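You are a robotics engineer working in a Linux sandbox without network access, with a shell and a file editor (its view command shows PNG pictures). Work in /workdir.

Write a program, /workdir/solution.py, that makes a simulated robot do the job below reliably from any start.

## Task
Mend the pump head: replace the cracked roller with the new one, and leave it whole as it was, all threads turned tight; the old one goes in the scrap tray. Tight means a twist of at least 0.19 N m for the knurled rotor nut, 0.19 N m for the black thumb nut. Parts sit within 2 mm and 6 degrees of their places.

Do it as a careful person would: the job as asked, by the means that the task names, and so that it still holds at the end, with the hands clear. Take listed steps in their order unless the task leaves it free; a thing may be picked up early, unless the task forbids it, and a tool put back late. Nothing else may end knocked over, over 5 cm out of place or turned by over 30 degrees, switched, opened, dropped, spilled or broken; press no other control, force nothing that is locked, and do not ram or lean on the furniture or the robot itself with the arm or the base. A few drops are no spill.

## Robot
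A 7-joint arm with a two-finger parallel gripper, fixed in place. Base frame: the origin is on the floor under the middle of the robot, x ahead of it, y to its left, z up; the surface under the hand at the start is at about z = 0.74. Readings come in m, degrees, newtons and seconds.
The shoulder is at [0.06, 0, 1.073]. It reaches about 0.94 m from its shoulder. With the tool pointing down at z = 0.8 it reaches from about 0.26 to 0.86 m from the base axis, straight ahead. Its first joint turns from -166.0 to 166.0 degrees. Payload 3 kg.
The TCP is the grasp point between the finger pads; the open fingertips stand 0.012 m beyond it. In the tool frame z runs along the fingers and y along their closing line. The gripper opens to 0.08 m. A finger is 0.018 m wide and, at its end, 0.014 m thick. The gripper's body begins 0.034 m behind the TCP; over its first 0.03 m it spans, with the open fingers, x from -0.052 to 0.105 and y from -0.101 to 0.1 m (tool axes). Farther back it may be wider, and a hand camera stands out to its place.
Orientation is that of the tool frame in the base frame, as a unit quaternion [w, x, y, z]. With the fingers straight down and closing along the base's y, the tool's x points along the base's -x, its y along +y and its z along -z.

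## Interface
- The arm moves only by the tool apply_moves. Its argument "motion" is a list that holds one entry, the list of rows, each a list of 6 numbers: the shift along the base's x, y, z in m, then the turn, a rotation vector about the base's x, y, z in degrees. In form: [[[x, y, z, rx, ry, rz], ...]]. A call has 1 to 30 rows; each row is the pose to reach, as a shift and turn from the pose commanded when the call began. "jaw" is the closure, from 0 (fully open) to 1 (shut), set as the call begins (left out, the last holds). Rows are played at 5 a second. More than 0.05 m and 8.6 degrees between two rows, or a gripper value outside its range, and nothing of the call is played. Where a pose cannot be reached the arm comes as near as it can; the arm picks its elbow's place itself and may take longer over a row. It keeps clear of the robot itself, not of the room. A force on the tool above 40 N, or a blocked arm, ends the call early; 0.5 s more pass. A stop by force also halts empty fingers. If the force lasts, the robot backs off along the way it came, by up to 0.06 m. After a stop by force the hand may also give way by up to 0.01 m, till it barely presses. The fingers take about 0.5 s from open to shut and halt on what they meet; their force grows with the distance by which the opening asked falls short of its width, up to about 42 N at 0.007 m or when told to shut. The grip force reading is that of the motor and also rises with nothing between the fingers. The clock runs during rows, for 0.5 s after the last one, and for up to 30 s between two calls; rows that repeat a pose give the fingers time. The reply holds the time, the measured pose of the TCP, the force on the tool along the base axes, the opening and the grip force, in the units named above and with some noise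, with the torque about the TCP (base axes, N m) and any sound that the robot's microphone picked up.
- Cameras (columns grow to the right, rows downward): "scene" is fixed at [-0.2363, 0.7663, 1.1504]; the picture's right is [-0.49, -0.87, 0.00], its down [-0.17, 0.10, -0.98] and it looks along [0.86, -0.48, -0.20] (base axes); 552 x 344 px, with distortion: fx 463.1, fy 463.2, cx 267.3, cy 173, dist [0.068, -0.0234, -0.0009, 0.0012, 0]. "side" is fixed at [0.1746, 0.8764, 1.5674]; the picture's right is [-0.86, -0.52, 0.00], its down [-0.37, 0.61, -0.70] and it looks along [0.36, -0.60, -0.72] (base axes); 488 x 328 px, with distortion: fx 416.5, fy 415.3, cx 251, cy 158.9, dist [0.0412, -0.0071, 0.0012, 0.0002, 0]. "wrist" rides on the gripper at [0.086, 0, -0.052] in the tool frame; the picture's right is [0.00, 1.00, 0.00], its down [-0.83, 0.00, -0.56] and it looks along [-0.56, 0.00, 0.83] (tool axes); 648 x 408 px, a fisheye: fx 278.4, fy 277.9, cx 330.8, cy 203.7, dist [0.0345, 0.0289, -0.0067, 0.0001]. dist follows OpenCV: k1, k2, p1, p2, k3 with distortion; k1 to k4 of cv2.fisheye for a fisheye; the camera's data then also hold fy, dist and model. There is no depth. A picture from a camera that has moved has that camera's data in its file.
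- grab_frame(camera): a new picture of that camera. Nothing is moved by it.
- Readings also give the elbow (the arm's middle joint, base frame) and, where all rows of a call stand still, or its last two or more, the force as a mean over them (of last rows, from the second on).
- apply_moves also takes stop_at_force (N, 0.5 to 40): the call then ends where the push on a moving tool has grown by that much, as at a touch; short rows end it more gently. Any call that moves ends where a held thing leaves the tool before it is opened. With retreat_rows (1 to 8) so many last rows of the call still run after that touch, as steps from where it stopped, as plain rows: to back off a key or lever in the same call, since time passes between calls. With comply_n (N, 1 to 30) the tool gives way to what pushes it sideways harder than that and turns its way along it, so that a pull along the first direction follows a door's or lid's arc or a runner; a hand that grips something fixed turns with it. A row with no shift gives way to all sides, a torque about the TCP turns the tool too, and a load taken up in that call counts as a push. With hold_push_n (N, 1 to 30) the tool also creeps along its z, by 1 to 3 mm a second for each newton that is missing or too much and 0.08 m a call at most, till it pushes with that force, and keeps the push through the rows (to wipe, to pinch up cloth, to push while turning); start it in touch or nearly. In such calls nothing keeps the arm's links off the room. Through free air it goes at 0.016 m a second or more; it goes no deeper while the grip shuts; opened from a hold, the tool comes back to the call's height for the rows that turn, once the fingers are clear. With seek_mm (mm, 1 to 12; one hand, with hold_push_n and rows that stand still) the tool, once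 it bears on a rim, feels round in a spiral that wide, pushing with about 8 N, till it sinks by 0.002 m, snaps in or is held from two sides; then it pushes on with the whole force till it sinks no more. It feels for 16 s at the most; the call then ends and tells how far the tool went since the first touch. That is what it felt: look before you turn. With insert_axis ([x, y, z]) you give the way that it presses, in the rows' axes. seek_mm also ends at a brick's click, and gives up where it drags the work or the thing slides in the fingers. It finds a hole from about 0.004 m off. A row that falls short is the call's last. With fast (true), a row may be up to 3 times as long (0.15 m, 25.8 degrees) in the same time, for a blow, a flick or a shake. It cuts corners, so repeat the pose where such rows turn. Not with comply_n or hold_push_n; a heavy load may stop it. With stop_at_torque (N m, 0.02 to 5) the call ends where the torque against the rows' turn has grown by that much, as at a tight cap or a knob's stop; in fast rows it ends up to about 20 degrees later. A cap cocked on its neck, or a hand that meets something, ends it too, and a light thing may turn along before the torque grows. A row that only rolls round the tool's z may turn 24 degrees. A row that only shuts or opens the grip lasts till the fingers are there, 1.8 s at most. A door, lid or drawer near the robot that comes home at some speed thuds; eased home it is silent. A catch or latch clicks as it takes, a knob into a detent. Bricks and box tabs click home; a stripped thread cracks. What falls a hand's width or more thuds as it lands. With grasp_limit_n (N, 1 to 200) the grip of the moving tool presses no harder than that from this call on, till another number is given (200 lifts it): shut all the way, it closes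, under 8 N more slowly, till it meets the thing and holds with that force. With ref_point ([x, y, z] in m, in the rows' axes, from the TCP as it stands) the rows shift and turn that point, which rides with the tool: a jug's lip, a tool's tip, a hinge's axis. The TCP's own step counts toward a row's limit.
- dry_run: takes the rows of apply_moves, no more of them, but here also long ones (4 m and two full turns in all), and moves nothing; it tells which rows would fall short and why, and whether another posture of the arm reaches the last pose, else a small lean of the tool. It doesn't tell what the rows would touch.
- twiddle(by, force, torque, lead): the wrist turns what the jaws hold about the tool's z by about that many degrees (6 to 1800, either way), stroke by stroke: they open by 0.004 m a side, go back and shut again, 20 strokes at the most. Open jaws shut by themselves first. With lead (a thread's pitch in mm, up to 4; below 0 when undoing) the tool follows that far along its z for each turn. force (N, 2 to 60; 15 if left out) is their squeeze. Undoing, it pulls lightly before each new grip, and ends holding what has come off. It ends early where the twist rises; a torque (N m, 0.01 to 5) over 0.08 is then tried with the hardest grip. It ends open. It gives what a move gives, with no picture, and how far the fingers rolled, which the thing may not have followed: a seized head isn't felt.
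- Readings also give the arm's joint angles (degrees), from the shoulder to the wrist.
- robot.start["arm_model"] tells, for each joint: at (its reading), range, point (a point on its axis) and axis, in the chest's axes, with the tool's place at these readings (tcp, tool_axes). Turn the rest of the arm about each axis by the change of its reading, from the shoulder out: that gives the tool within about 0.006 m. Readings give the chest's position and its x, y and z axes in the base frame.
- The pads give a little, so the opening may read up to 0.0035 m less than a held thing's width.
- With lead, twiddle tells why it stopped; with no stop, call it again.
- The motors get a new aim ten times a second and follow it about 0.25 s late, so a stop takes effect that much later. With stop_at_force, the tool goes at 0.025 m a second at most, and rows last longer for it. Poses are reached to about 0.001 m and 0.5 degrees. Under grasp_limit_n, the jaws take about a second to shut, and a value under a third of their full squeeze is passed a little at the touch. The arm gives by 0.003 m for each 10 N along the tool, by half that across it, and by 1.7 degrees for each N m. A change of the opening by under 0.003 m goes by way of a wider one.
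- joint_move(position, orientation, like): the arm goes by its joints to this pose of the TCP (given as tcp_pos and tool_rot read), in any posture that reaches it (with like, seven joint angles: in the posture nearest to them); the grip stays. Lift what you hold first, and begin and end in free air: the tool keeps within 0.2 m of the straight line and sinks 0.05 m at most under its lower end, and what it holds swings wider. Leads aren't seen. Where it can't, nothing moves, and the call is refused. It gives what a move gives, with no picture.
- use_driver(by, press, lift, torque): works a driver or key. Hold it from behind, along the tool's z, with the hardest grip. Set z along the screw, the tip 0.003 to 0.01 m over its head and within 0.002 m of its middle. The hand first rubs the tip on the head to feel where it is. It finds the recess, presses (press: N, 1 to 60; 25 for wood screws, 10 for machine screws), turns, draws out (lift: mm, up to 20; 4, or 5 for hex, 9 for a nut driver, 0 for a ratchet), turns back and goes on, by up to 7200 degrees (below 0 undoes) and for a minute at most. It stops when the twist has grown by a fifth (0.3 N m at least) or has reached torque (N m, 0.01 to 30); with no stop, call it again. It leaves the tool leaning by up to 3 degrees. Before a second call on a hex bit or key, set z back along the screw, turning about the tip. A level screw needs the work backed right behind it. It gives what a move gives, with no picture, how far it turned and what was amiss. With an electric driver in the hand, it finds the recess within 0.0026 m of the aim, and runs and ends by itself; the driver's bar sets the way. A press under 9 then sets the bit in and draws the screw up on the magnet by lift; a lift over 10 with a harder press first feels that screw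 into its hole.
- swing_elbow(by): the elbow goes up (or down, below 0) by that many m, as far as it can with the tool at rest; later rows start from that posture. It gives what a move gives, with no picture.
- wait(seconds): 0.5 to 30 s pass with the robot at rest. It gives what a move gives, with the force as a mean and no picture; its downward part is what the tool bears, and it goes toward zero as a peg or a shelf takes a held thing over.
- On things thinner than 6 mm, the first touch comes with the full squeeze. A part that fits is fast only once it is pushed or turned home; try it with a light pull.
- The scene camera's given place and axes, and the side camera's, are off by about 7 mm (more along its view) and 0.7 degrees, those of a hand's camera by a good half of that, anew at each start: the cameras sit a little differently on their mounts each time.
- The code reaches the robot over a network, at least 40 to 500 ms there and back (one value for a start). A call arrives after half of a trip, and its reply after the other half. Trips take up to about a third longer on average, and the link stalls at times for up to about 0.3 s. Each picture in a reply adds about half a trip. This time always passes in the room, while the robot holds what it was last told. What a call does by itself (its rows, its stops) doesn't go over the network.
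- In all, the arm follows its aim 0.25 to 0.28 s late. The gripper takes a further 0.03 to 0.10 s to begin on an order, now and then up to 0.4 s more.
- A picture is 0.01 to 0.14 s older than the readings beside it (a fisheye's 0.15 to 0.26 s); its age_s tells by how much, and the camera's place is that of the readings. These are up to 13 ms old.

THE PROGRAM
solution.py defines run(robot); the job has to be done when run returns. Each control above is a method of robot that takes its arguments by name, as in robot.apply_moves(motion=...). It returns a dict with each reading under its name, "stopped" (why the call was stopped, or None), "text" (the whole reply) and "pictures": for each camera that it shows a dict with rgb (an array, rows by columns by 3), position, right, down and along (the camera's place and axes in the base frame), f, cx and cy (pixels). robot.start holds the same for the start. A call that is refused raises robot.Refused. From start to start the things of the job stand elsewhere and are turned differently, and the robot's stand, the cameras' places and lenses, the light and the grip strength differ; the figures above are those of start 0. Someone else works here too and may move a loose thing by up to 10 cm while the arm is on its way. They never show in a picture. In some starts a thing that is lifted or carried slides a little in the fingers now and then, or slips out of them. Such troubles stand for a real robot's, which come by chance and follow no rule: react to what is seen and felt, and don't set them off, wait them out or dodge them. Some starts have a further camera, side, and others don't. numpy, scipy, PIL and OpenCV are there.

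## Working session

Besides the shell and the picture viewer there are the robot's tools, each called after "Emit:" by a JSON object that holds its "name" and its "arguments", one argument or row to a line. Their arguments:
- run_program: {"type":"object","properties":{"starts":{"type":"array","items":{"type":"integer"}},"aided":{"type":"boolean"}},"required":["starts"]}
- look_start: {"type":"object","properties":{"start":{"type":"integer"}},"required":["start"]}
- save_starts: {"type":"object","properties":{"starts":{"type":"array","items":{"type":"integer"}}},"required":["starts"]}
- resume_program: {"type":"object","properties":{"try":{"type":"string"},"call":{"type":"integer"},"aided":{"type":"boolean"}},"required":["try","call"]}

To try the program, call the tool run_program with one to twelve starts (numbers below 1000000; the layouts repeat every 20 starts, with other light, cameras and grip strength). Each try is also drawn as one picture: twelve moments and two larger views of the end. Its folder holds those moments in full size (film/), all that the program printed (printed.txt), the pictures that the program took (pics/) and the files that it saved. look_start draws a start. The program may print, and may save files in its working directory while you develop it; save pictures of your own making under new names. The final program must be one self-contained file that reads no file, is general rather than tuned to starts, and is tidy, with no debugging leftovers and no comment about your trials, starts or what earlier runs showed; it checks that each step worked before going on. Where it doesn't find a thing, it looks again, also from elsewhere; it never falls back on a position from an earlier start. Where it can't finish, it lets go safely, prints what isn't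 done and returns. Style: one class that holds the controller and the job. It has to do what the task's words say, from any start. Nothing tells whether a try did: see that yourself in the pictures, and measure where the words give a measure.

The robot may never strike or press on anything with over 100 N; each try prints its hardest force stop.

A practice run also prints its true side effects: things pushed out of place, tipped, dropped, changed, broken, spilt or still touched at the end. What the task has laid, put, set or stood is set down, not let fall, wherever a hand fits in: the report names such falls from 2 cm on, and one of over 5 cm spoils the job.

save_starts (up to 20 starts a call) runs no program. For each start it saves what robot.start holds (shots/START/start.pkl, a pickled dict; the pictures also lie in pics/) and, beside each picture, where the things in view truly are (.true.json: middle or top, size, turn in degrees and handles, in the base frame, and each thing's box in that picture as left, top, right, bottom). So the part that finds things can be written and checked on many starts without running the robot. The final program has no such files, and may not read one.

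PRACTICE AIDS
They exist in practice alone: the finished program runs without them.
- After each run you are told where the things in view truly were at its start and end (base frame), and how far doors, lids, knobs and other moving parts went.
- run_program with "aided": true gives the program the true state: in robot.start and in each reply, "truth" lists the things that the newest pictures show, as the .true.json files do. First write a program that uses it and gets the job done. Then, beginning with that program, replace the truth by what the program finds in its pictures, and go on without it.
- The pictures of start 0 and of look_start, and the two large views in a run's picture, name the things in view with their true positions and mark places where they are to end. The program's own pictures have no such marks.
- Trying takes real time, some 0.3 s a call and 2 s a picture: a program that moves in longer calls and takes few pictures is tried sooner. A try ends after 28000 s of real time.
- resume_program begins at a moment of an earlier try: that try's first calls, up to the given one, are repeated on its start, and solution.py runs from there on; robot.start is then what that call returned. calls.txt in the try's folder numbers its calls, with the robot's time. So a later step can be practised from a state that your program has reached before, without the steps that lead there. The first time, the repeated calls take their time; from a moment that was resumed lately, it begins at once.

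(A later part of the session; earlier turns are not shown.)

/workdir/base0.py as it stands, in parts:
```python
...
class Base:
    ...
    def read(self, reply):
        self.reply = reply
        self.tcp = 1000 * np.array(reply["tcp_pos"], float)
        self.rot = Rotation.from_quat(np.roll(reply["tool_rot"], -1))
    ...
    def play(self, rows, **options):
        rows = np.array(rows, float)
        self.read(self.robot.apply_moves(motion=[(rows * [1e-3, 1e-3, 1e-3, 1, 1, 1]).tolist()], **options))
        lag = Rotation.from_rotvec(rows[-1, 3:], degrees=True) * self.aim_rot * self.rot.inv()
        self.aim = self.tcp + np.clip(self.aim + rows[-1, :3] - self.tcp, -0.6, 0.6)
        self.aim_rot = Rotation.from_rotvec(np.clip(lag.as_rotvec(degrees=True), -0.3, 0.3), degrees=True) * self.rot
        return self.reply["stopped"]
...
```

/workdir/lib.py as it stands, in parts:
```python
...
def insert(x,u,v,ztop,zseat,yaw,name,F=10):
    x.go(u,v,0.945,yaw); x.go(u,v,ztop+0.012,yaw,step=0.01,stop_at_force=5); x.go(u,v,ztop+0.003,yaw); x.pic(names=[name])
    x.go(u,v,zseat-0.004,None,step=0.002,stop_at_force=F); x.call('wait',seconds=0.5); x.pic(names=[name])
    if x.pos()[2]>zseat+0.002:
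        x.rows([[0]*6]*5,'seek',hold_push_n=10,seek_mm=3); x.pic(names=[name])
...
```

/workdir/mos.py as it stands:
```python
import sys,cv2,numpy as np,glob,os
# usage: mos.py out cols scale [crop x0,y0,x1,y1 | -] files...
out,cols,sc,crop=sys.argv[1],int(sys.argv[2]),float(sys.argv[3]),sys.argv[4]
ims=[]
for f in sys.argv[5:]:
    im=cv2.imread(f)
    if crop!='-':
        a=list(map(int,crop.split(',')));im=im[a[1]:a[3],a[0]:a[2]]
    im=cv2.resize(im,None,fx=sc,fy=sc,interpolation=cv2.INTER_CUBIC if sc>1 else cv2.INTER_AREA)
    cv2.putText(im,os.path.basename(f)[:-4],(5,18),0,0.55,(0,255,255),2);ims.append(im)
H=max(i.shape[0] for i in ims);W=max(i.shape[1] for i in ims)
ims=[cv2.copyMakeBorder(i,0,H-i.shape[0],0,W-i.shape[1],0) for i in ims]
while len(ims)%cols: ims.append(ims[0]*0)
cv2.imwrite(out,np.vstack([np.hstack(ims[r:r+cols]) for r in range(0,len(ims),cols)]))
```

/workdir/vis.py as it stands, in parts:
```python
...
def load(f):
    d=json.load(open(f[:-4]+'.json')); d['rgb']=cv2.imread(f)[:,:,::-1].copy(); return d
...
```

Emit:
{"name": "run_program", "arguments": {
  "starts": [2,4,5,6,8,9,11,14,16,17,18,19],
  "aided": true
}}

```text
start 2: the program ran to its end; ended at 55 s after 46 calls; force stops 0; side effects: none; picture: runs/009_start2/film.png
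truly, at the start (base frame, m): roller middle [0.598, 0.358, 0.831], turned -45.0 degrees; roller middle [0.555, 0.346, 0.831], turned -45.0 degrees; roller middle [0.638, 0.494, 0.753], turned -26.0 degrees; rotor plate middle [0.584, 0.343, 0.853], turned -45.0 degrees; pump cover middle [0.58, 0.339, 0.899], turned -45.0 degrees; nylon spacer middle [0.531, 0.388, 0.897], turned -45.0 degrees; nylon spacer middle [0.629, 0.291, 0.897], turned -45.0 degrees; knurled rotor nut middle [0.58, 0.339, 0.868], turned -45.0 degrees; black thumb nut middle [0.531, 0.388, 0.907], turned -45.0 degrees; black thumb nut middle [0.629, 0.291, 0.907], turned -45.0 degrees; cracked roller middle [0.587, 0.314, 0.831], turned -45.0 degrees; scrap top [0.76, 0.203, 0.744], turned -30.0 degrees
truly, at the end (base frame, m): roller middle [0.598, 0.358, 0.831], turned -45.0 degrees; roller middle [0.555, 0.346, 0.831], turned -45.0 degrees; roller middle [0.638, 0.494, 0.753], turned -26.0 degrees; rotor plate middle [0.584, 0.343, 0.853], turned -45.0 degrees; pump cover middle [0.58, 0.339, 0.899], turned -45.0 degrees; nylon spacer middle [0.531, 0.388, 0.897], turned -45.0 degrees; nylon spacer middle [0.629, 0.291, 0.897], turned -45.0 degrees; knurled rotor nut middle [0.58, 0.339, 0.868], turned -45.0 degrees; black thumb nut middle [0.531, 0.388, 0.907], turned -45.0 degrees; black thumb nut middle [0.629, 0.291, 0.907], turned -45.0 degrees; cracked roller middle [0.587, 0.314, 0.831], turned -45.0 degrees; scrap top [0.76, 0.203, 0.744], turned -30.0 degrees; roller pump middle [0.58, 0.339, 0.826], turned -45.0 degrees; scrap tray middle [0.76, 0.203, 0.751], turned -30.0 degrees; spares dish middle [0.424, 0.467, 0.746], turned -39.0 degrees; pump leaflet middle [0.7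, 0.643, 0.873], turned -44.0 degrees
0 -20 330 -90 0 None [ 1.51 -1.37 -0.5 ] [47.7, 9.7, -15.9, 106.7, 2.7, 64.1, -14.3]
-200 -20 330 -90 0 None [-2.06 -0.79 -0.7 ] [57.9, 7.4, -6.0, 109.5, 1.0, 63.1, 6.4]
0 -240 330 -90 0 None [-0.02  1.19 -1.9 ] [48.9, -29.7, -21.4, 146.7, -11.6, 61.8, -9.4]
180 -20 330 -90 0 None [0.64 2.81 0.  ] [42.5, 23.4, -30.0, 90.2, 12.4, 69.8, -34.9]
-28.325802827390042 20.244327981638378 237.82450365617808 -90 20 None [ 1.09 -2.26  0.48] [70.2, 23.1, -33.0, 107.7, -9.7, 51.1, 0.6]
align [6, 3, 1, 8]

start 4: the program ran to its end; ended at 50 s after 39 calls; force stops 0; side effects: none; picture: runs/009_start4/film.png
truly, at the start (base frame, m): roller middle [0.626, -0.22, 0.831], turned -90.0 degrees; roller middle [0.587, -0.197, 0.831], turned -90.0 degrees; roller middle [0.4, -0.188, 0.753], turned -105.0 degrees; rotor plate middle [0.605, -0.22, 0.853], turned -90.0 degrees; pump cover middle [0.6, -0.22, 0.899], turned -90.0 degrees; nylon spacer middle [0.6, -0.151, 0.897], turned -90.0 degrees; nylon spacer middle [0.6, -0.289, 0.897], turned -90.0 degrees; knurled rotor nut middle [0.6, -0.22, 0.868], turned -90.0 degrees; black thumb nut middle [0.6, -0.151, 0.907], turned -90.0 degrees; black thumb nut middle [0.6, -0.289, 0.907], turned -90.0 degrees; cracked roller middle [0.587, -0.242, 0.831], turned -90.0 degrees; scrap top [0.525, -0.46, 0.744], turned -70.0 degrees
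truly, at the end (base frame, m): roller middle [0.626, -0.22, 0.831], turned -90.0 degrees; roller middle [0.587, -0.197, 0.831], turned -90.0 degrees; roller middle [0.4, -0.188, 0.753], turned -105.0 degrees; rotor plate middle [0.605, -0.22, 0.853], turned -90.0 degrees; pump cover middle [0.6, -0.22, 0.899], turned -90.0 degrees; nylon spacer middle [0.6, -0.151, 0.897], turned -90.0 degrees; nylon spacer middle [0.6, -0.289, 0.897], turned -90.0 degrees; knurled rotor nut middle [0.6, -0.22, 0.868], turned -90.0 degrees; black thumb nut middle [0.6, -0.151, 0.907], turned -90.0 degrees; black thumb nut middle [0.6, -0.289, 0.907], turned -90.0 degrees; cracked roller middle [0.587, -0.242, 0.831], turned -90.0 degrees; scrap top [0.525, -0.46, 0.744], turned -70.0 degrees; roller pump middle [0.6, -0.22, 0.826], turned -90.0 degrees; pump leaflet middle [0.887, -0.21, 0.873], turned -100.0 degrees; scrap tray middle [0.525, -0.46, 0.751], turned -70.0 degrees; spares dish middle [0.58, -0.02, 0.746], turned -84.0 degrees
0 -200 205 -90 0 None [-1.7  0.6  1.6] [-13.4, -13.9, -20.5, 153.9, -7.5, 39.3, -27.4]
180 -20 330 -90 0 None [ 2.3 -0.8 -1.9] [-17.8, 21.0, -23.2, 92.5, 8.8, 68.3, -42.8]
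28.32580282739005 20.244327981638392 237.82450365617808 -90 -20 None [-0.34 -1.17  1.68] [-14.9, 22.7, -15.8, 101.3, 25.0, 69.4, -41.3]
align [2, 4, 4, 1]

start 5: the program ran to its end; ended at 56 s after 45 calls; force stops 0; side effects: none; picture: runs/009_start5/film.png
truly, at the start (base frame, m): roller middle [0.563, 0.464, 0.831], turned -45.0 degrees; roller middle [0.519, 0.452, 0.831], turned -45.0 degrees; roller middle [0.463, 0.616, 0.753], turned 74.0 degrees; rotor plate middle [0.548, 0.449, 0.853], turned -45.0 degrees; pump cover middle [0.544, 0.445, 0.899], turned -45.0 degrees; nylon spacer middle [0.496, 0.494, 0.897], turned -45.0 degrees; nylon spacer middle [0.593, 0.397, 0.897], turned -45.0 degrees; knurled rotor nut middle [0.544, 0.445, 0.868], turned -45.0 degrees; black thumb nut middle [0.496, 0.494, 0.907], turned -45.0 degrees; black thumb nut middle [0.593, 0.397, 0.907], turned -45.0 degrees; cracked roller middle [0.551, 0.42, 0.831], turned -45.0 degrees; scrap top [0.647, 0.283, 0.744], turned -48.0 degrees
truly, at the end (base frame, m): roller middle [0.563, 0.464, 0.831], turned -45.0 degrees; roller middle [0.519, 0.452, 0.831], turned -45.0 degrees; roller middle [0.463, 0.616, 0.753], turned 74.0 degrees; rotor plate middle [0.548, 0.449, 0.853], turned -45.0 degrees; pump cover middle [0.544, 0.445, 0.899], turned -45.0 degrees; nylon spacer middle [0.496, 0.494, 0.897], turned -45.0 degrees; nylon spacer middle [0.593, 0.397, 0.897], turned -45.0 degrees; knurled rotor nut middle [0.544, 0.445, 0.868], turned -45.0 degrees; black thumb nut middle [0.496, 0.494, 0.907], turned -45.0 degrees; black thumb nut middle [0.593, 0.397, 0.907], turned -45.0 degrees; cracked roller middle [0.551, 0.42, 0.831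], turned -45.0 degrees; scrap top [0.647, 0.283, 0.744], turned -48.0 degrees; roller pump middle [0.544, 0.445, 0.826], turned -45.0 degrees; pump leaflet middle [0.735, 0.625, 0.873], turned -61.0 degrees; scrap tray middle [0.647, 0.283, 0.751], turned -48.0 degrees; spares dish middle [0.389, 0.573, 0.746], turned -39.0 degrees
align [3, 8, 4, 2]

start 6: the program ran to its end; ended at 36 s after 30 calls; force stops 0; side effects: none; picture: runs/009_start6/film.png
truly, at the start (base frame, m): roller middle [0.634, 0.393, 0.831], turned -45.0 degrees; roller middle [0.59, 0.381, 0.831], turned -45.0 degrees; roller middle [0.497, 0.3, 0.753], turned -145.0 degrees; rotor plate middle [0.619, 0.378, 0.853], turned -45.0 degrees; pump cover middle [0.615, 0.375, 0.899], turned -45.0 degrees; nylon spacer middle [0.566, 0.424, 0.897], turned -45.0 degrees; nylon spacer middle [0.664, 0.326, 0.897], turned -45.0 degrees; knurled rotor nut middle [0.615, 0.375, 0.868], turned -45.0 degrees; black thumb nut middle [0.566, 0.424, 0.907], turned -45.0 degrees; black thumb nut middle [0.664, 0.326, 0.907], turned -45.0 degrees; cracked roller middle [0.622, 0.35, 0.831], turned -45.0 degrees; scrap top [0.709, 0.192, 0.744], turned -59.0 degrees
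truly, at the end (base frame, m): roller middle [0.634, 0.393, 0.831], turned -45.0 degrees; roller middle [0.59, 0.381, 0.831], turned -45.0 degrees; roller middle [0.497, 0.3, 0.753], turned -145.0 degrees; rotor plate middle [0.619, 0.378, 0.853], turned -45.0 degrees; pump cover middle [0.615, 0.375, 0.899], turned -45.0 degrees; nylon spacer middle [0.566, 0.424, 0.897], turned -45.0 degrees; nylon spacer middle [0.664, 0.326, 0.897], turned -45.0 degrees; knurled rotor nut middle [0.615, 0.375, 0.868], turned -45.0 degrees; black thumb nut middle [0.566, 0.424, 0.907], turned -45.0 degrees; black thumb nut middle [0.664, 0.326, 0.907], turned -45.0 degrees; cracked roller middle [0.622, 0.35, 0.831], turned -45.0 degrees; scrap top [0.709, 0.192, 0.744], turned -59.0 degrees; roller pump middle [0.615, 0.375, 0.826], turned -45.0 degrees; scrap tray middle [0.709, 0.192, 0.751], turned -59.0 degrees; pump leaflet middle [0.751, 0.611, 0.873], turned -52.0 degrees; spares dish middle [0.46, 0.502, 0.746], turned -39.0 degrees
align [0, 1, 1, 0]

start 8: the program ran to its end; ended at 59 s after 46 calls; force stops 0; side effects: none; picture: runs/009_start8/film.png
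truly, at the start (base frame, m): roller middle [0.669, 0.429, 0.831], turned -45.0 degrees; roller middle [0.625, 0.417, 0.831], turned -45.0 degrees; roller middle [0.593, 0.592, 0.753], turned -54.0 degrees; rotor plate middle [0.654, 0.414, 0.853], turned -45.0 degrees; pump cover middle [0.651, 0.41, 0.899], turned -45.0 degrees; nylon spacer middle [0.602, 0.459, 0.897], turned -45.0 degrees; nylon spacer middle [0.699, 0.361, 0.897], turned -45.0 degrees; knurled rotor nut middle [0.651, 0.41, 0.868], turned -45.0 degrees; black thumb nut middle [0.602, 0.459, 0.907], turned -45.0 degrees; black thumb nut middle [0.699, 0.361, 0.907], turned -45.0 degrees; cracked roller middle [0.657, 0.385, 0.831], turned -45.0 degrees; scrap top [0.827, 0.197, 0.744], turned -60.0 degrees
truly, at the end (base frame, m): roller middle [0.669, 0.429, 0.831], turned -45.0 degrees; roller middle [0.625, 0.417, 0.831], turned -45.0 degrees; roller middle [0.593, 0.592, 0.753], turned -54.0 degrees; rotor plate middle [0.654, 0.414, 0.853], turned -45.0 degrees; pump cover middle [0.651, 0.41, 0.899], turned -45.0 degrees; nylon spacer middle [0.602, 0.459, 0.897], turned -45.0 degrees; nylon spacer middle [0.699, 0.361, 0.897], turned -45.0 degrees; knurled rotor nut middle [0.651, 0.41, 0.868], turned -45.0 degrees; black thumb nut middle [0.602, 0.459, 0.907], turned -45.0 degrees; black thumb nut middle [0.699, 0.361, 0.907], turned -45.0 degrees; cracked roller middle [0.657, 0.385, 0.831], turned -45.0 degrees; scrap top [0.827, 0.197, 0.744], turned -60.0 degrees; roller pump middle [0.651, 0.41, 0.826], turned -45.0 degrees; spares dish middle [0.495, 0.537, 0.746], turned -39.0 degrees; pump leaflet middle [0.869, 0.64, 0.873], turned -47.0 degrees; scrap tray middle [0.827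, 0.197, 0.751], turned -60.0 degrees
align [7, 0, 8, 3]

start 9: the program ran to its end; ended at 50 s after 43 calls; force stops 0; side effects: none; picture: runs/009_start9/film.png
truly, at the start (base frame, m): roller middle [0.563, 0.464, 0.831], turned -45.0 degrees; roller middle [0.519, 0.452, 0.831], turned -45.0 degrees; roller middle [0.482, 0.677, 0.753], turned 90.0 degrees; rotor plate middle [0.548, 0.449, 0.853], turned -45.0 degrees; pump cover middle [0.544, 0.445, 0.899], turned -45.0 degrees; nylon spacer middle [0.496, 0.494, 0.897], turned -45.0 degrees; nylon spacer middle [0.593, 0.397, 0.897], turned -45.0 degrees; knurled rotor nut middle [0.544, 0.445, 0.868], turned -45.0 degrees; black thumb nut middle [0.496, 0.494, 0.907], turned -45.0 degrees; black thumb nut middle [0.593, 0.397, 0.907], turned -45.0 degrees; cracked roller middle [0.551, 0.42, 0.831], turned -45.0 degrees; scrap top [0.752, 0.316, 0.744], turned -26.0 degrees; spares dish middle [0.389, 0.573, 0.746], turned -39.0 degrees
truly, at the end (base frame, m): roller middle [0.563, 0.464, 0.831], turned -45.0 degrees; roller middle [0.519, 0.452, 0.831], turned -45.0 degrees; roller middle [0.482, 0.677, 0.753], turned 90.0 degrees; rotor plate middle [0.548, 0.449, 0.853], turned -45.0 degrees; pump cover middle [0.544, 0.445, 0.899], turned -45.0 degrees; nylon spacer middle [0.496, 0.494, 0.897], turned -45.0 degrees; nylon spacer middle [0.593, 0.397, 0.897], turned -45.0 degrees; knurled rotor nut middle [0.544, 0.445, 0.868], turned -45.0 degrees; black thumb nut middle [0.496, 0.494, 0.907], turned -45.0 degrees; black thumb nut middle [0.593, 0.397, 0.907], turned -45.0 degrees; cracked roller middle [0.551, 0.42, 0.831], turned -45.0 degrees; scrap top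 [0.752, 0.316, 0.744], turned -26.0 degrees; roller pump middle [0.544, 0.445, 0.826], turned -45.0 degrees; scrap tray middle [0.752, 0.316, 0.751], turned -26.0 degrees; spares dish middle [0.389, 0.573, 0.746], turned -39.0 degrees; pump leaflet middle [0.698, 0.726, 0.873], turned -43.0 degrees
-200 -20 330 -90 0 None [ 1.69  1.54 -1.4 ] [67.4, 20.7, -8.7, 91.1, 3.2, 68.7, 13.1]
0 -200 205 -90 0 None [-1.65  0.24  2.3 ] [59.6, -4.5, -18.0, 144.0, -2.2, 40.4, -1.8]
-3.033226433737035e-15 54.5501535720432 234.13844441587958 -90 0 None [ 1.15 -1.55 -1.74] [57.7, 36.1, -19.7, 83.2, 12.8, 63.1, -9.3]
align [0, 5, 6, 4]

start 11: the program ran to its end; ended at 57 s after 49 calls; force stops 0; side effects: none; picture: runs/009_start11/film.png
truly, at the start (base frame, m): roller middle [0.12, 0.626, 0.831], turned 0.0 degrees; roller middle [0.097, 0.587, 0.831], turned 0.0 degrees; roller middle [0.094, 0.47, 0.753], turned -12.0 degrees; rotor plate middle [0.12, 0.605, 0.853], turned 0.0 degrees; pump cover middle [0.12, 0.6, 0.899], turned 0.0 degrees; nylon spacer middle [0.051, 0.6, 0.897], turned 0.0 degrees; nylon spacer middle [0.189, 0.6, 0.897], turned 0.0 degrees; knurled rotor nut middle [0.12, 0.6, 0.868], turned 0.0 degrees; black thumb nut middle [0.051, 0.6, 0.907], turned 0.0 degrees; black thumb nut middle [0.189, 0.6, 0.907], turned 0.0 degrees; cracked roller middle [0.143, 0.587, 0.831], turned 0.0 degrees; scrap top [0.372, 0.695, 0.744], turned 12.0 degrees; spares dish middle [-0.08, 0.58, 0.746], turned 6.0 degrees; roller pump middle [0.12, 0.6, 0.826], turned 0.0 degrees
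truly, at the end (base frame, m): roller middle [0.12, 0.626, 0.831], turned 0.0 degrees; roller middle [0.097, 0.587, 0.831], turned 0.0 degrees; roller middle [0.094, 0.47, 0.753], turned -12.0 degrees; rotor plate middle [0.12, 0.605, 0.853], turned 0.0 degrees; pump cover middle [0.12, 0.6, 0.899], turned 0.0 degrees; nylon spacer middle [0.051, 0.6, 0.897], turned 0.0 degrees; nylon spacer middle [0.189, 0.6, 0.897], turned 0.0 degrees; knurled rotor nut middle [0.12, 0.6, 0.868], turned 0.0 degrees; black thumb nut middle [0.051, 0.6, 0.907], turned 0.0 degrees; black thumb nut middle [0.189, 0.6, 0.907], turned 0.0 degrees; cracked roller middle [0.143, 0.587, 0.831], turned 0.0 degrees; scrap top [0.372, 0.695, 0.744], turned 12.0 degrees; roller pump middle [0.12, 0.6, 0.826], turned 0.0 degrees; pump leaflet middle [0.167, 0.897, 0.873], turned -2.0 degrees; scrap tray middle [0.372, 0.695, 0.751], turned 12.0 degrees; spares dish middle [-0.08, 0.58, 0.746], turned 6.0 degrees
180 -20 330 -90 0 None [ 1.3  0.6 -1.4] [60.4, 14.4, 7.8, 100.1, -2.2, 65.9, -20.9]
align [0, 6, 8, 7]

start 14: the program ran to its end; ended at 43 s after 37 calls; force stops 0; side effects: none; picture: runs/009_start14/film.png
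truly, at the start (base frame, m): roller middle [0.563, 0.393, 0.831], turned -45.0 degrees; roller middle [0.519, 0.381, 0.831], turned -45.0 degrees; roller middle [0.611, 0.499, 0.753], turned 179.0 degrees; rotor plate middle [0.548, 0.378, 0.853], turned -45.0 degrees; pump cover middle [0.544, 0.375, 0.899], turned -45.0 degrees; nylon spacer middle [0.496, 0.424, 0.897], turned -45.0 degrees; nylon spacer middle [0.593, 0.326, 0.897], turned -45.0 degrees; knurled rotor nut middle [0.544, 0.375, 0.868], turned -45.0 degrees; black thumb nut middle [0.496, 0.424, 0.907], turned -45.0 degrees; black thumb nut middle [0.593, 0.326, 0.907], turned -45.0 degrees; cracked roller middle [0.551, 0.35, 0.831], turned -45.0 degrees; scrap top [0.698, 0.187, 0.744], turned -64.0 degrees; roller pump middle [0.544, 0.375, 0.826], turned -45.0 degrees
truly, at the end (base frame, m): roller middle [0.563, 0.393, 0.831], turned -45.0 degrees; roller middle [0.519, 0.381, 0.831], turned -45.0 degrees; roller middle [0.611, 0.499, 0.753], turned 179.0 degrees; rotor plate middle [0.548, 0.378, 0.853], turned -45.0 degrees; pump cover middle [0.544, 0.375, 0.899], turned -45.0 degrees; nylon spacer middle [0.496, 0.424, 0.897], turned -45.0 degrees; nylon spacer middle [0.593, 0.326, 0.897], turned -45.0 degrees; knurled rotor nut middle [0.544, 0.375, 0.868], turned -45.0 degrees; black thumb nut middle [0.496, 0.424, 0.907], turned -45.0 degrees; black thumb nut middle [0.593, 0.326, 0.907], turned -45.0 degrees; cracked roller middle [0.551, 0.35, 0.831], turned -45.0 degrees; scrap top [0.698, 0.187, 0.744], turned -64.0 degrees; roller pump middle [0.544, 0.375, 0.826], turned -45.0 degrees; scrap tray middle [0.698, 0.187, 0.751], turned -64.0 degrees; pump leaflet middle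 [0.746, 0.597, 0.873], turned -49.0 degrees; spares dish middle [0.389, 0.502, 0.746], turned -39.0 degrees
align [0, 2, 6, 1]

start 16: the program ran to its end; ended at 66 s after 48 calls; force stops 0; side effects: none; picture: runs/009_start16/film.png
truly, at the start (base frame, m): roller middle [0.634, 0.393, 0.831], turned -45.0 degrees; roller middle [0.59, 0.381, 0.831], turned -45.0 degrees; roller middle [0.397, 0.336, 0.757], turned 126.0 degrees; rotor plate middle [0.619, 0.378, 0.853], turned -45.0 degrees; pump cover middle [0.615, 0.375, 0.899], turned -45.0 degrees; nylon spacer middle [0.566, 0.424, 0.897], turned -45.0 degrees; nylon spacer middle [0.664, 0.326, 0.897], turned -45.0 degrees; knurled rotor nut middle [0.615, 0.375, 0.868], turned -45.0 degrees; black thumb nut middle [0.566, 0.424, 0.907], turned -45.0 degrees; black thumb nut middle [0.664, 0.326, 0.907], turned -45.0 degrees; cracked roller middle [0.622, 0.35, 0.831], turned -45.0 degrees; scrap top [0.69, 0.151, 0.744], turned -54.0 degrees
truly, at the end (base frame, m): roller middle [0.634, 0.393, 0.831], turned -45.0 degrees; roller middle [0.59, 0.381, 0.831], turned -45.0 degrees; roller middle [0.397, 0.336, 0.757], turned 126.0 degrees; rotor plate middle [0.619, 0.378, 0.853], turned -45.0 degrees; pump cover middle [0.615, 0.375, 0.899], turned -45.0 degrees; nylon spacer middle [0.566, 0.424, 0.897], turned -45.0 degrees; nylon spacer middle [0.664, 0.326, 0.897], turned -45.0 degrees; knurled rotor nut middle [0.615, 0.375, 0.868], turned -45.0 degrees; black thumb nut middle [0.566, 0.424, 0.907], turned -45.0 degrees; black thumb nut middle [0.664, 0.326, 0.907], turned -45.0 degrees; cracked roller middle [0.622, 0.35, 0.831], turned -45.0 degrees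; scrap top [0.69, 0.151, 0.744], turned -54.0 degrees; roller pump middle [0.615, 0.375, 0.826], turned -45.0 degrees; pump leaflet middle [0.822, 0.552, 0.873], turned -58.0 degrees; scrap tray middle [0.69, 0.151, 0.751], turned -54.0 degrees; spares dish middle [0.424, 0.344, 0.746], turned -72.0 degrees
0 -20 330 -90 0 None [-2.14  1.88 -2.  ] [13.0, 19.4, 24.2, 94.8, -8.4, 67.7, -5.7]
0 -240 330 -90 0 None [-0.68 -0.96  1.8 ] [11.2, -20.0, 15.7, 139.0, 6.2, 60.5, -21.9]
0 -200 205 -90 0 None [-1.56 -0.75  2.  ] [10.8, -1.9, 18.7, 141.1, 1.0, 40.9, -16.1]
180 -20 330 -90 0 None [ 2.28 -2.85 -2.3 ] [9.2, 30.7, 13.3, 76.3, -7.0, 73.9, -22.2]
-3.033226433737035e-15 54.5501535720432 234.13844441587958 -90 0 None [0.24 0.16 3.16] [21.6, 37.8, 17.8, 79.1, -12.0, 65.0, -3.8]
28.32580282739005 20.244327981638392 237.82450365617808 -90 -20 None [-0.23  2.15  0.08] [10.0, 37.3, 23.3, 81.9, 5.7, 69.1, -17.9]
0 0 215 -90 0 None [ 1.02 -1.47  1.2 ] [19.6, 28.7, 16.6, 96.9, -9.3, 55.9, -5.6]
align [7, 4, 7, 2]

start 17: the program ran to its end; ended at 55 s after 45 calls; force stops 0; side effects: none; picture: runs/009_start17/film.png
truly, at the start (base frame, m): roller middle [0.626, -0.17, 0.831], turned -90.0 degrees; roller middle [0.587, -0.147, 0.831], turned -90.0 degrees; roller middle [0.583, 0.071, 0.757], turned -120.0 degrees; rotor plate middle [0.605, -0.17, 0.853], turned -90.0 degrees; pump cover middle [0.6, -0.17, 0.899], turned -90.0 degrees; nylon spacer middle [0.6, -0.101, 0.897], turned -90.0 degrees; nylon spacer middle [0.6, -0.239, 0.897], turned -90.0 degrees; knurled rotor nut middle [0.6, -0.17, 0.868], turned -90.0 degrees; black thumb nut middle [0.6, -0.101, 0.907], turned -90.0 degrees; black thumb nut middle [0.6, -0.239, 0.907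], turned -90.0 degrees; cracked roller middle [0.587, -0.193, 0.831], turned -90.0 degrees; scrap top [0.542, -0.452, 0.744], turned -74.0 degrees; end plate middle [0.585, 0.355, 0.753], turned -86.0 degrees
truly, at the end (base frame, m): roller middle [0.626, -0.17, 0.831], turned -90.0 degrees; roller middle [0.587, -0.147, 0.831], turned -90.0 degrees; roller middle [0.583, 0.071, 0.757], turned -120.0 degrees; rotor plate middle [0.605, -0.17, 0.853], turned -90.0 degrees; pump cover middle [0.6, -0.17, 0.899], turned -90.0 degrees; nylon spacer middle [0.6, -0.101, 0.897], turned -90.0 degrees; nylon spacer middle [0.6, -0.239, 0.897], turned -90.0 degrees; knurled rotor nut middle [0.6, -0.17, 0.868], turned -90.0 degrees; black thumb nut middle [0.6, -0.101, 0.907], turned -90.0 degrees; black thumb nut middle [0.6, -0.239, 0.907], turned -90.0 degrees; cracked roller middle [0.587, -0.193, 0.831], turned -90.0 degrees; scrap top [0.542, -0.452, 0.744], turned -74.0 degrees; roller pump middle [0.6, -0.17, 0.826], turned -90.0 degrees; pump leaflet middle [0.814, -0.062, 0.873], turned -93.0 degrees; spares dish middle [0.558, 0.055, 0.746], turned -102.0 degrees; scrap tray middle [0.542, -0.452, 0.751], turned -74.0 degrees
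0 -200 205 -90 0 None [-0.2 -0.9  2.1] [4.2, -20.0, -33.2, 157.4, -16.7, 40.8, -14.6]
-3.033226433737035e-15 54.5501535720432 234.13844441587958 -90 0 None [ 0.25 -0.2  -2.14] [14.5, 21.2, -33.1, 109.3, 14.1, 53.6, -25.3]
align [5, 4, 0, 8]

start 18: the program ran to its end; ended at 66 s after 53 calls; force stops 0; side effects: none; picture: runs/009_start18/film.png
truly, at the start (base frame, m): roller middle [0.17, 0.626, 0.831], turned 0.0 degrees; roller middle [0.148, 0.587, 0.831], turned 0.0 degrees; roller middle [0.15, 0.493, 0.753], turned 6.0 degrees; rotor plate middle [0.17, 0.605, 0.853], turned 0.0 degrees; pump cover middle [0.17, 0.6, 0.899], turned 0.0 degrees; nylon spacer middle [0.101, 0.6, 0.897], turned 0.0 degrees; nylon spacer middle [0.239, 0.6, 0.897], turned 0.0 degrees; knurled rotor nut middle [0.17, 0.6, 0.868], turned 0.0 degrees; black thumb nut middle [0.101, 0.6, 0.907], turned 0.0 degrees; black thumb nut middle [0.239, 0.6, 0.907], turned 0.0 degrees; cracked roller middle [0.193, 0.587, 0.831], turned 0.0 degrees; scrap top [0.434, 0.623, 0.744], turned -29.0 degrees
truly, at the end (base frame, m): roller middle [0.17, 0.626, 0.831], turned 0.0 degrees; roller middle [0.148, 0.587, 0.831], turned 0.0 degrees; roller middle [0.15, 0.493, 0.753], turned 6.0 degrees; rotor plate middle [0.17, 0.605, 0.853], turned 0.0 degrees; pump cover middle [0.17, 0.6, 0.899], turned 0.0 degrees; nylon spacer middle [0.101, 0.6, 0.897], turned 0.0 degrees; nylon spacer middle [0.239, 0.6, 0.897], turned 0.0 degrees; knurled rotor nut middle [0.17, 0.6, 0.868], turned 0.0 degrees; black thumb nut middle [0.101, 0.6, 0.907], turned 0.0 degrees; black thumb nut middle [0.239, 0.6, 0.907], turned 0.0 degrees; cracked roller middle [0.193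, 0.587, 0.831], turned 0.0 degrees; scrap top [0.434, 0.623, 0.744], turned -29.0 degrees; roller pump middle [0.17, 0.6, 0.826], turned 0.0 degrees; pump leaflet middle [0.112, 0.894, 0.873], turned 3.0 degrees; scrap tray middle [0.434, 0.623, 0.751], turned -29.0 degrees; spares dish middle [-0.03, 0.58, 0.746], turned 6.0 degrees
0 -20 330 -90 0 None [-1.  -1.3 -1.4] [59.9, 7.7, 20.3, 109.6, -3.0, 63.4, -8.4]
0 -200 205 -90 0 None [1.  1.8 0.1] [61.4, -10.8, 13.6, 151.5, 3.9, 39.2, -18.3]
-28.325802827390042 20.244327981638378 237.82450365617808 -90 20 None [ 0.13 -1.74  1.08] [79.6, 18.6, 8.1, 108.7, -27.6, 55.1, 13.8]
align [4, 7, 7, 7]

start 19: the program ran to its end; ended at 48 s after 39 calls; force stops 0; side effects: none; picture: runs/009_start19/film.png
truly, at the start (base frame, m): roller middle [0.726, -0.02, 0.831], turned -90.0 degrees; roller middle [0.687, 0.003, 0.831], turned -90.0 degrees; roller middle [0.861, 0.167, 0.753], turned 71.0 degrees; rotor plate middle [0.705, -0.02, 0.853], turned -90.0 degrees; pump cover middle [0.7, -0.02, 0.899], turned -90.0 degrees; nylon spacer middle [0.7, 0.049, 0.897], turned -90.0 degrees; nylon spacer middle [0.7, -0.089, 0.897], turned -90.0 degrees; knurled rotor nut middle [0.7, -0.02, 0.868], turned -90.0 degrees; black thumb nut middle [0.7, 0.049, 0.907], turned -90.0 degrees; black thumb nut middle [0.7, -0.089, 0.907], turned -90.0 degrees; cracked roller middle [0.687, -0.042, 0.831], turned -90.0 degrees; scrap top [0.622, -0.193, 0.744], turned 6.0 degrees
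truly, at the end (base frame, m): roller middle [0.726, -0.02, 0.831], turned -90.0 degrees; roller middle [0.687, 0.003, 0.831], turned -90.0 degrees; roller middle [0.861, 0.167, 0.753], turned 71.0 degrees; rotor plate middle [0.705, -0.02, 0.853], turned -90.0 degrees; pump cover middle [0.7, -0.02, 0.899], turned -90.0 degrees; nylon spacer middle [0.7, 0.049, 0.897], turned -90.0 degrees; nylon spacer middle [0.7, -0.089, 0.897], turned -90.0 degrees; knurled rotor nut middle [0.7, -0.02, 0.868], turned -90.0 degrees; black thumb nut middle [0.7, 0.049, 0.907], turned -90.0 degrees; black thumb nut middle [0.7, -0.089, 0.907], turned -90.0 degrees; cracked roller middle [0.687, -0.042, 0.831], turned -90.0 degrees; scrap top [0.622, -0.193, 0.744], turned 6.0 degrees; roller pump middle [0.7, -0.02, 0.826], turned -90.0 degrees; scrap tray middle [0.622, -0.193, 0.751], turned 6.0 degrees; pump leaflet middle [0.971, -0.1, 0.873], turned -103.0 degrees; spares dish middle [0.68, 0.18, 0.746], turned -84.0 degrees
0 -20 330 -90 0 None [-2.1  0.6 -0.3] [20.0, 13.3, -23.8, 102.7, 5.9, 65.3, -5.8]
-200 -20 330 -90 0 None [ 1.9 -1.3  2.3] [32.6, 18.2, -19.0, 95.1, 6.3, 67.8, 12.0]
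0 -240 330 -90 0 None [ 0.1 -1.2 -2.3] [24.0, -28.2, -25.1, 145.0, -13.2, 61.6, 7.8]
-3.033226433737035e-15 54.5501535720432 234.13844441587958 -90 0 None [2.85 2.1  1.96] [21.3, 34.6, -28.7, 87.7, 17.9, 62.4, -11.6]
-28.325802827390042 20.244327981638378 237.82450365617808 -90 20 None [-2.14  1.37 -1.92] [38.7, 31.1, -39.0, 98.8, -1.0, 57.2, 4.0]
align [2, 1, 8, 0]
```

```bash
cd /workdir; cp solution.py old/exp009.py; cat > solution.py <<'EOF'
import sys,json,pickle; sys.path.insert(0,'/workdir')
from base0 import *
def run(robot):
    j=Base(robot); rng=np.random.default_rng(2); log=[]
    cmd=j.tcp.copy()
    def mv(d,n=1,hold=1,tag='',pre=()):
        nonlocal cmd
        d=np.array(d,float); j.play([np.r_[p,0,0,0] for p in pre]+[np.r_[d*(i+1)/n,0,0,0] for i in range(n)]+[np.r_[d,0,0,0]]*hold); cmd=cmd+d
        log.append((tag,cmd.copy(),j.tcp.copy(),j.reply['joint angles']))
    def wait(s,tag):
        j.read(robot.wait(seconds=s)); log.append((tag,cmd.copy(),j.tcp.copy(),j.reply['joint angles']))
    mv(np.array([520,300,1000.])-cmd,8,tag='long'); wait(.5,'w'); wait(1,'w'); mv([0,0,0],tag='zero')
    for k in range(6):
        mv(np.array([520,300,1000.])+rng.uniform(-1,1,3)*[80,80,30]-cmd,5,tag='long'); wait(.5,'w'); mv([0,0,0],tag='zero')
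    for k in range(30): mv([0.15,0,0],tag='tiny')
    for k in range(50): mv(np.r_[rng.normal(0,1.5,2),0],tag='rand')
    for k in range(25): mv([0,0,0],tag='jig',pre=[np.r_[rng.normal(0,2.5,2),0]])
    for k in range(15): mv([0,0,0],tag='jigz',pre=[np.r_[0,0,6.],np.r_[0,0,6.]])
    pickle.dump(log,open('log.pkl','wb'))
EOF
```

```text
(no output)
```

Emit:
{"name": "run_program", "arguments": {
  "starts": [3],
  "aided": true
}}

```text
start 3: the program ran to its end; ended at 207 s after 142 calls; force stops 0; side effects: none; picture: runs/010_start3/film.png
truly, at the start (base frame, m): roller middle [0.563, 0.464, 0.831], turned -45.0 degrees; roller middle [0.519, 0.452, 0.831], turned -45.0 degrees; roller middle [0.555, 0.259, 0.753], turned 39.0 degrees; rotor plate middle [0.548, 0.449, 0.853], turned -45.0 degrees; pump cover middle [0.544, 0.445, 0.899], turned -45.0 degrees; nylon spacer middle [0.496, 0.494, 0.897], turned -45.0 degrees; nylon spacer middle [0.593, 0.397, 0.897], turned -45.0 degrees; knurled rotor nut middle [0.544, 0.445, 0.868], turned -45.0 degrees; black thumb nut middle [0.496, 0.494, 0.907], turned -45.0 degrees; black thumb nut middle [0.593, 0.397, 0.907], turned -45.0 degrees; cracked roller middle [0.551, 0.42, 0.831], turned -45.0 degrees; scrap top [0.687, 0.285, 0.744], turned -41.0 degrees
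truly, at the end (base frame, m): roller middle [0.563, 0.464, 0.831], turned -45.0 degrees; roller middle [0.519, 0.452, 0.831], turned -45.0 degrees; roller middle [0.555, 0.259, 0.753], turned 39.0 degrees; rotor plate middle [0.548, 0.449, 0.853], turned -45.0 degrees; pump cover middle [0.544, 0.445, 0.899], turned -45.0 degrees; nylon spacer middle [0.496, 0.494, 0.897], turned -45.0 degrees; nylon spacer middle [0.593, 0.397, 0.897], turned -45.0 degrees; knurled rotor nut middle [0.544, 0.445, 0.868], turned -45.0 degrees; black thumb nut middle [0.496, 0.494, 0.907], turned -45.0 degrees; black thumb nut middle [0.593, 0.397, 0.907], turned -45.0 degrees; cracked roller middle [0.551, 0.42, 0.831], turned -45.0 degrees; scrap top [0.687, 0.285, 0.744], turned -41.0 degrees; roller pump middle [0.544, 0.445, 0.826], turned -45.0 degrees; scrap tray middle [0.687, 0.285, 0.751], turned -41.0 degrees; pump leaflet middle [0.788, 0.548, 0.873], turned -32.0 degrees; spares dish middle [0.389, 0.573, 0.746], turned -39.0 degrees
```

```bash
cd /workdir; python3 -c "
import pickle,numpy as np
np.set_printoptions(precision=2,suppress=True,linewidth=200)
L=pickle.load(open('runs/010_start3/log.pkl','rb'))
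for t,c,m,j in L[:22]: print(t,c,m-c)
for tag in('tiny','rand','jig','jigz'):
  print(tag); 
  for ax in (0,1): print(' '.join(f'{c[ax]%100:.2f}>{m[ax]%100:.1f}' if tag in('tiny','rand') else f'{m[ax]-c[ax]:.2f}' for t,c,m,j in L if t==tag))
"
```

```text
long [ 520.  300. 1000.] [0.  0.3 1.2]
w [ 520.  300. 1000.] [0.  0.3 1.2]
w [ 520.  300. 1000.] [0.  0.3 1.2]
zero [ 520.  300. 1000.] [0.  0.3 1.2]
long [ 481.86  267.76 1018.85] [0.34 0.34 0.65]
w [ 481.86  267.76 1018.85] [0.34 0.44 0.45]
zero [ 481.86  267.76 1018.85] [0.34 0.44 0.45]
long [ 454.71  316.02 1013.71] [ 0.09 -0.32  0.69]
w [ 454.71  316.02 1013.71] [ 0.19 -0.42  0.79]
zero [ 454.71  316.02 1013.71] [ 0.19 -0.42  0.79]
long [470.06 228.82 986.5 ] [ 0.04 -0.12  0.5 ]
w [470.06 228.82 986.5 ] [0.04 0.18 0.6 ]
zero [470.06 228.82 986.5 ] [-0.06  0.18  0.6 ]
long [545.19 309.96 979.  ] [-0.59  0.24 -0.8 ]
w [545.19 309.96 979.  ] [-0.69  0.04 -0.7 ]
zero [545.19 309.96 979.  ] [-0.69  0.04 -0.7 ]
long [509.22 327.09 995.37] [-0.12  0.11  0.53]
w [509.22 327.09 995.37] [-0.02  0.01  0.33]
zero [509.22 327.09 995.37] [-0.02  0.01  0.33]
long [ 541.31  374.79 1010.98] [-0.51  0.41 -0.58]
w [ 541.31  374.79 1010.98] [-0.41  0.31 -0.48]
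zero [ 541.31  374.79 1010.98] [-0.41  0.31 -0.48]
tiny
41.46>40.9 41.61>40.9 41.76>40.9 41.91>42.0 42.06>42.0 42.21>42.0 42.36>42.0 42.51>42.0 42.66>42.0 42.81>42.5 42.96>42.3 43.11>42.3 43.26>42.3 43.41>43.5 43.56>43.4 43.71>43.4 43.86>43.4 44.01>43.4 44.16>43.4 44.31>43.4 44.46>43.4 44.61>43.4 44.76>43.4 44.91>43.4 45.06>44.2 45.21>44.2 45.36>44.2 45.51>44.2 45.66>44.2 45.81>44.2
74.79>74.9 74.79>74.9 74.79>74.9 74.79>74.7 74.79>74.7 74.79>74.7 74.79>74.8 74.79>74.7 74.79>74.7 74.79>74.7 74.79>74.8 74.79>74.8 74.79>74.8 74.79>74.9 74.79>74.9 74.79>74.9 74.79>74.9 74.79>74.9 74.79>74.9 74.79>74.9 74.79>74.9 74.79>74.9 74.79>74.9 74.79>74.9 74.79>74.5 74.79>74.5 74.79>74.5 74.79>74.5 74.79>74.5 74.79>74.5
rand
46.00>44.1 47.26>45.6 47.76>46.7 46.24>44.6 49.33>47.8 46.73>45.3 47.99>46.1 49.61>48.0 49.93>48.0 49.67>48.2 47.98>46.6 48.34>46.6 47.20>46.1 46.35>45.0 46.00>45.3 43.19>42.5 44.74>43.2 44.97>43.5 45.10>43.8 48.67>46.9 48.25>46.8 49.22>47.9 48.95>47.8 49.93>48.5 47.63>46.5 49.43>47.5 51.69>50.0 50.58>48.9 50.47>48.7 49.14>47.5 49.67>48.5 49.25>48.5 50.59>49.4 49.45>48.4 48.10>46.9 49.79>48.3 51.93>50.3 52.16>51.0 51.83>51.0 51.18>50.0 50.16>48.8 47.80>46.9 48.41>47.1 49.38>48.7 49.86>48.7 52.66>51.6 54.12>52.8 54.65>53.5 56.00>54.3 54.54>52.6
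73.45>73.6 73.73>73.6 74.35>74.5 75.52>75.7 73.07>73.5 70.81>70.3 71.00>70.4 72.09>71.8 72.51>71.8 73.81>73.7 73.18>72.7 75.88>75.5 74.27>74.4 75.72>75.3 77.71>77.4 79.40>79.6 77.27>77.4 79.09>79.1 80.59>80.5 81.00>80.8 79.85>80.1 79.55>79.8 79.39>79.9 77.80>77.4 74.14>73.8 74.26>74.8 74.24>74.6 74.96>74.9 73.08>72.7 75.73>75.8 76.35>76.5 75.32>75.2 75.16>74.9 74.96>75.4 75.24>75.3 73.99>73.7 72.99>72.4 71.73>71.5 71.81>71.5 70.75>70.6 69.52>69.9 69.13>68.9 70.49>70.4 74.17>74.2 73.49>74.1 71.92>72.6 70.49>70.5 67.53>68.0 67.30>67.8 69.81>70.3
jig
-1.54 -1.44 -1.24 -1.44 -1.44 -0.94 -1.14 -2.04 -0.74 -0.54 -1.34 -1.24 -1.34 -1.44 -1.04 -1.04 -1.34 -2.04 -1.74 -0.94 -1.44 -1.64 -1.64 -1.24 -1.54
0.19 -0.01 0.19 -0.01 -0.11 -0.51 0.49 -0.41 -0.51 0.69 0.49 0.39 0.39 -0.51 -0.41 -0.31 -0.41 0.29 -0.11 0.09 -0.01 -0.11 -0.01 0.19 -0.11
jigz
-0.84 -1.04 -1.24 -1.14 -1.34 -1.44 -1.34 -1.64 -1.64 -1.84 -1.94 -1.14 -1.24 -1.24 -1.44
-0.11 -0.11 -0.11 -0.21 -0.21 -0.11 -0.11 -0.11 -0.11 -0.01 0.09 -0.21 -0.21 0.09 0.09
```

```bash
cd /workdir; ls runs/009_start2/pics/*wrist.png | tr '\n' ' '; python3 mos.py tmp/a.png 3 0.85 - $(ls runs/009_start2/pics/*wrist.png | sed -n '2,13p')
```

```text
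runs/009_start2/pics/000_wrist.png runs/009_start2/pics/002_wrist.png runs/009_start2/pics/005_wrist.png runs/009_start2/pics/007_wrist.png runs/009_start2/pics/009_wrist.png runs/009_start2/pics/012_wrist.png runs/009_start2/pics/014_wrist.png runs/009_start2/pics/016_wrist.png runs/009_start2/pics/019_wrist.png runs/009_start2/pics/021_wrist.png runs/009_start2/pics/024_wrist.png runs/009_start2/pics/026_wrist.png runs/009_start2/pics/028_wrist.png 
```

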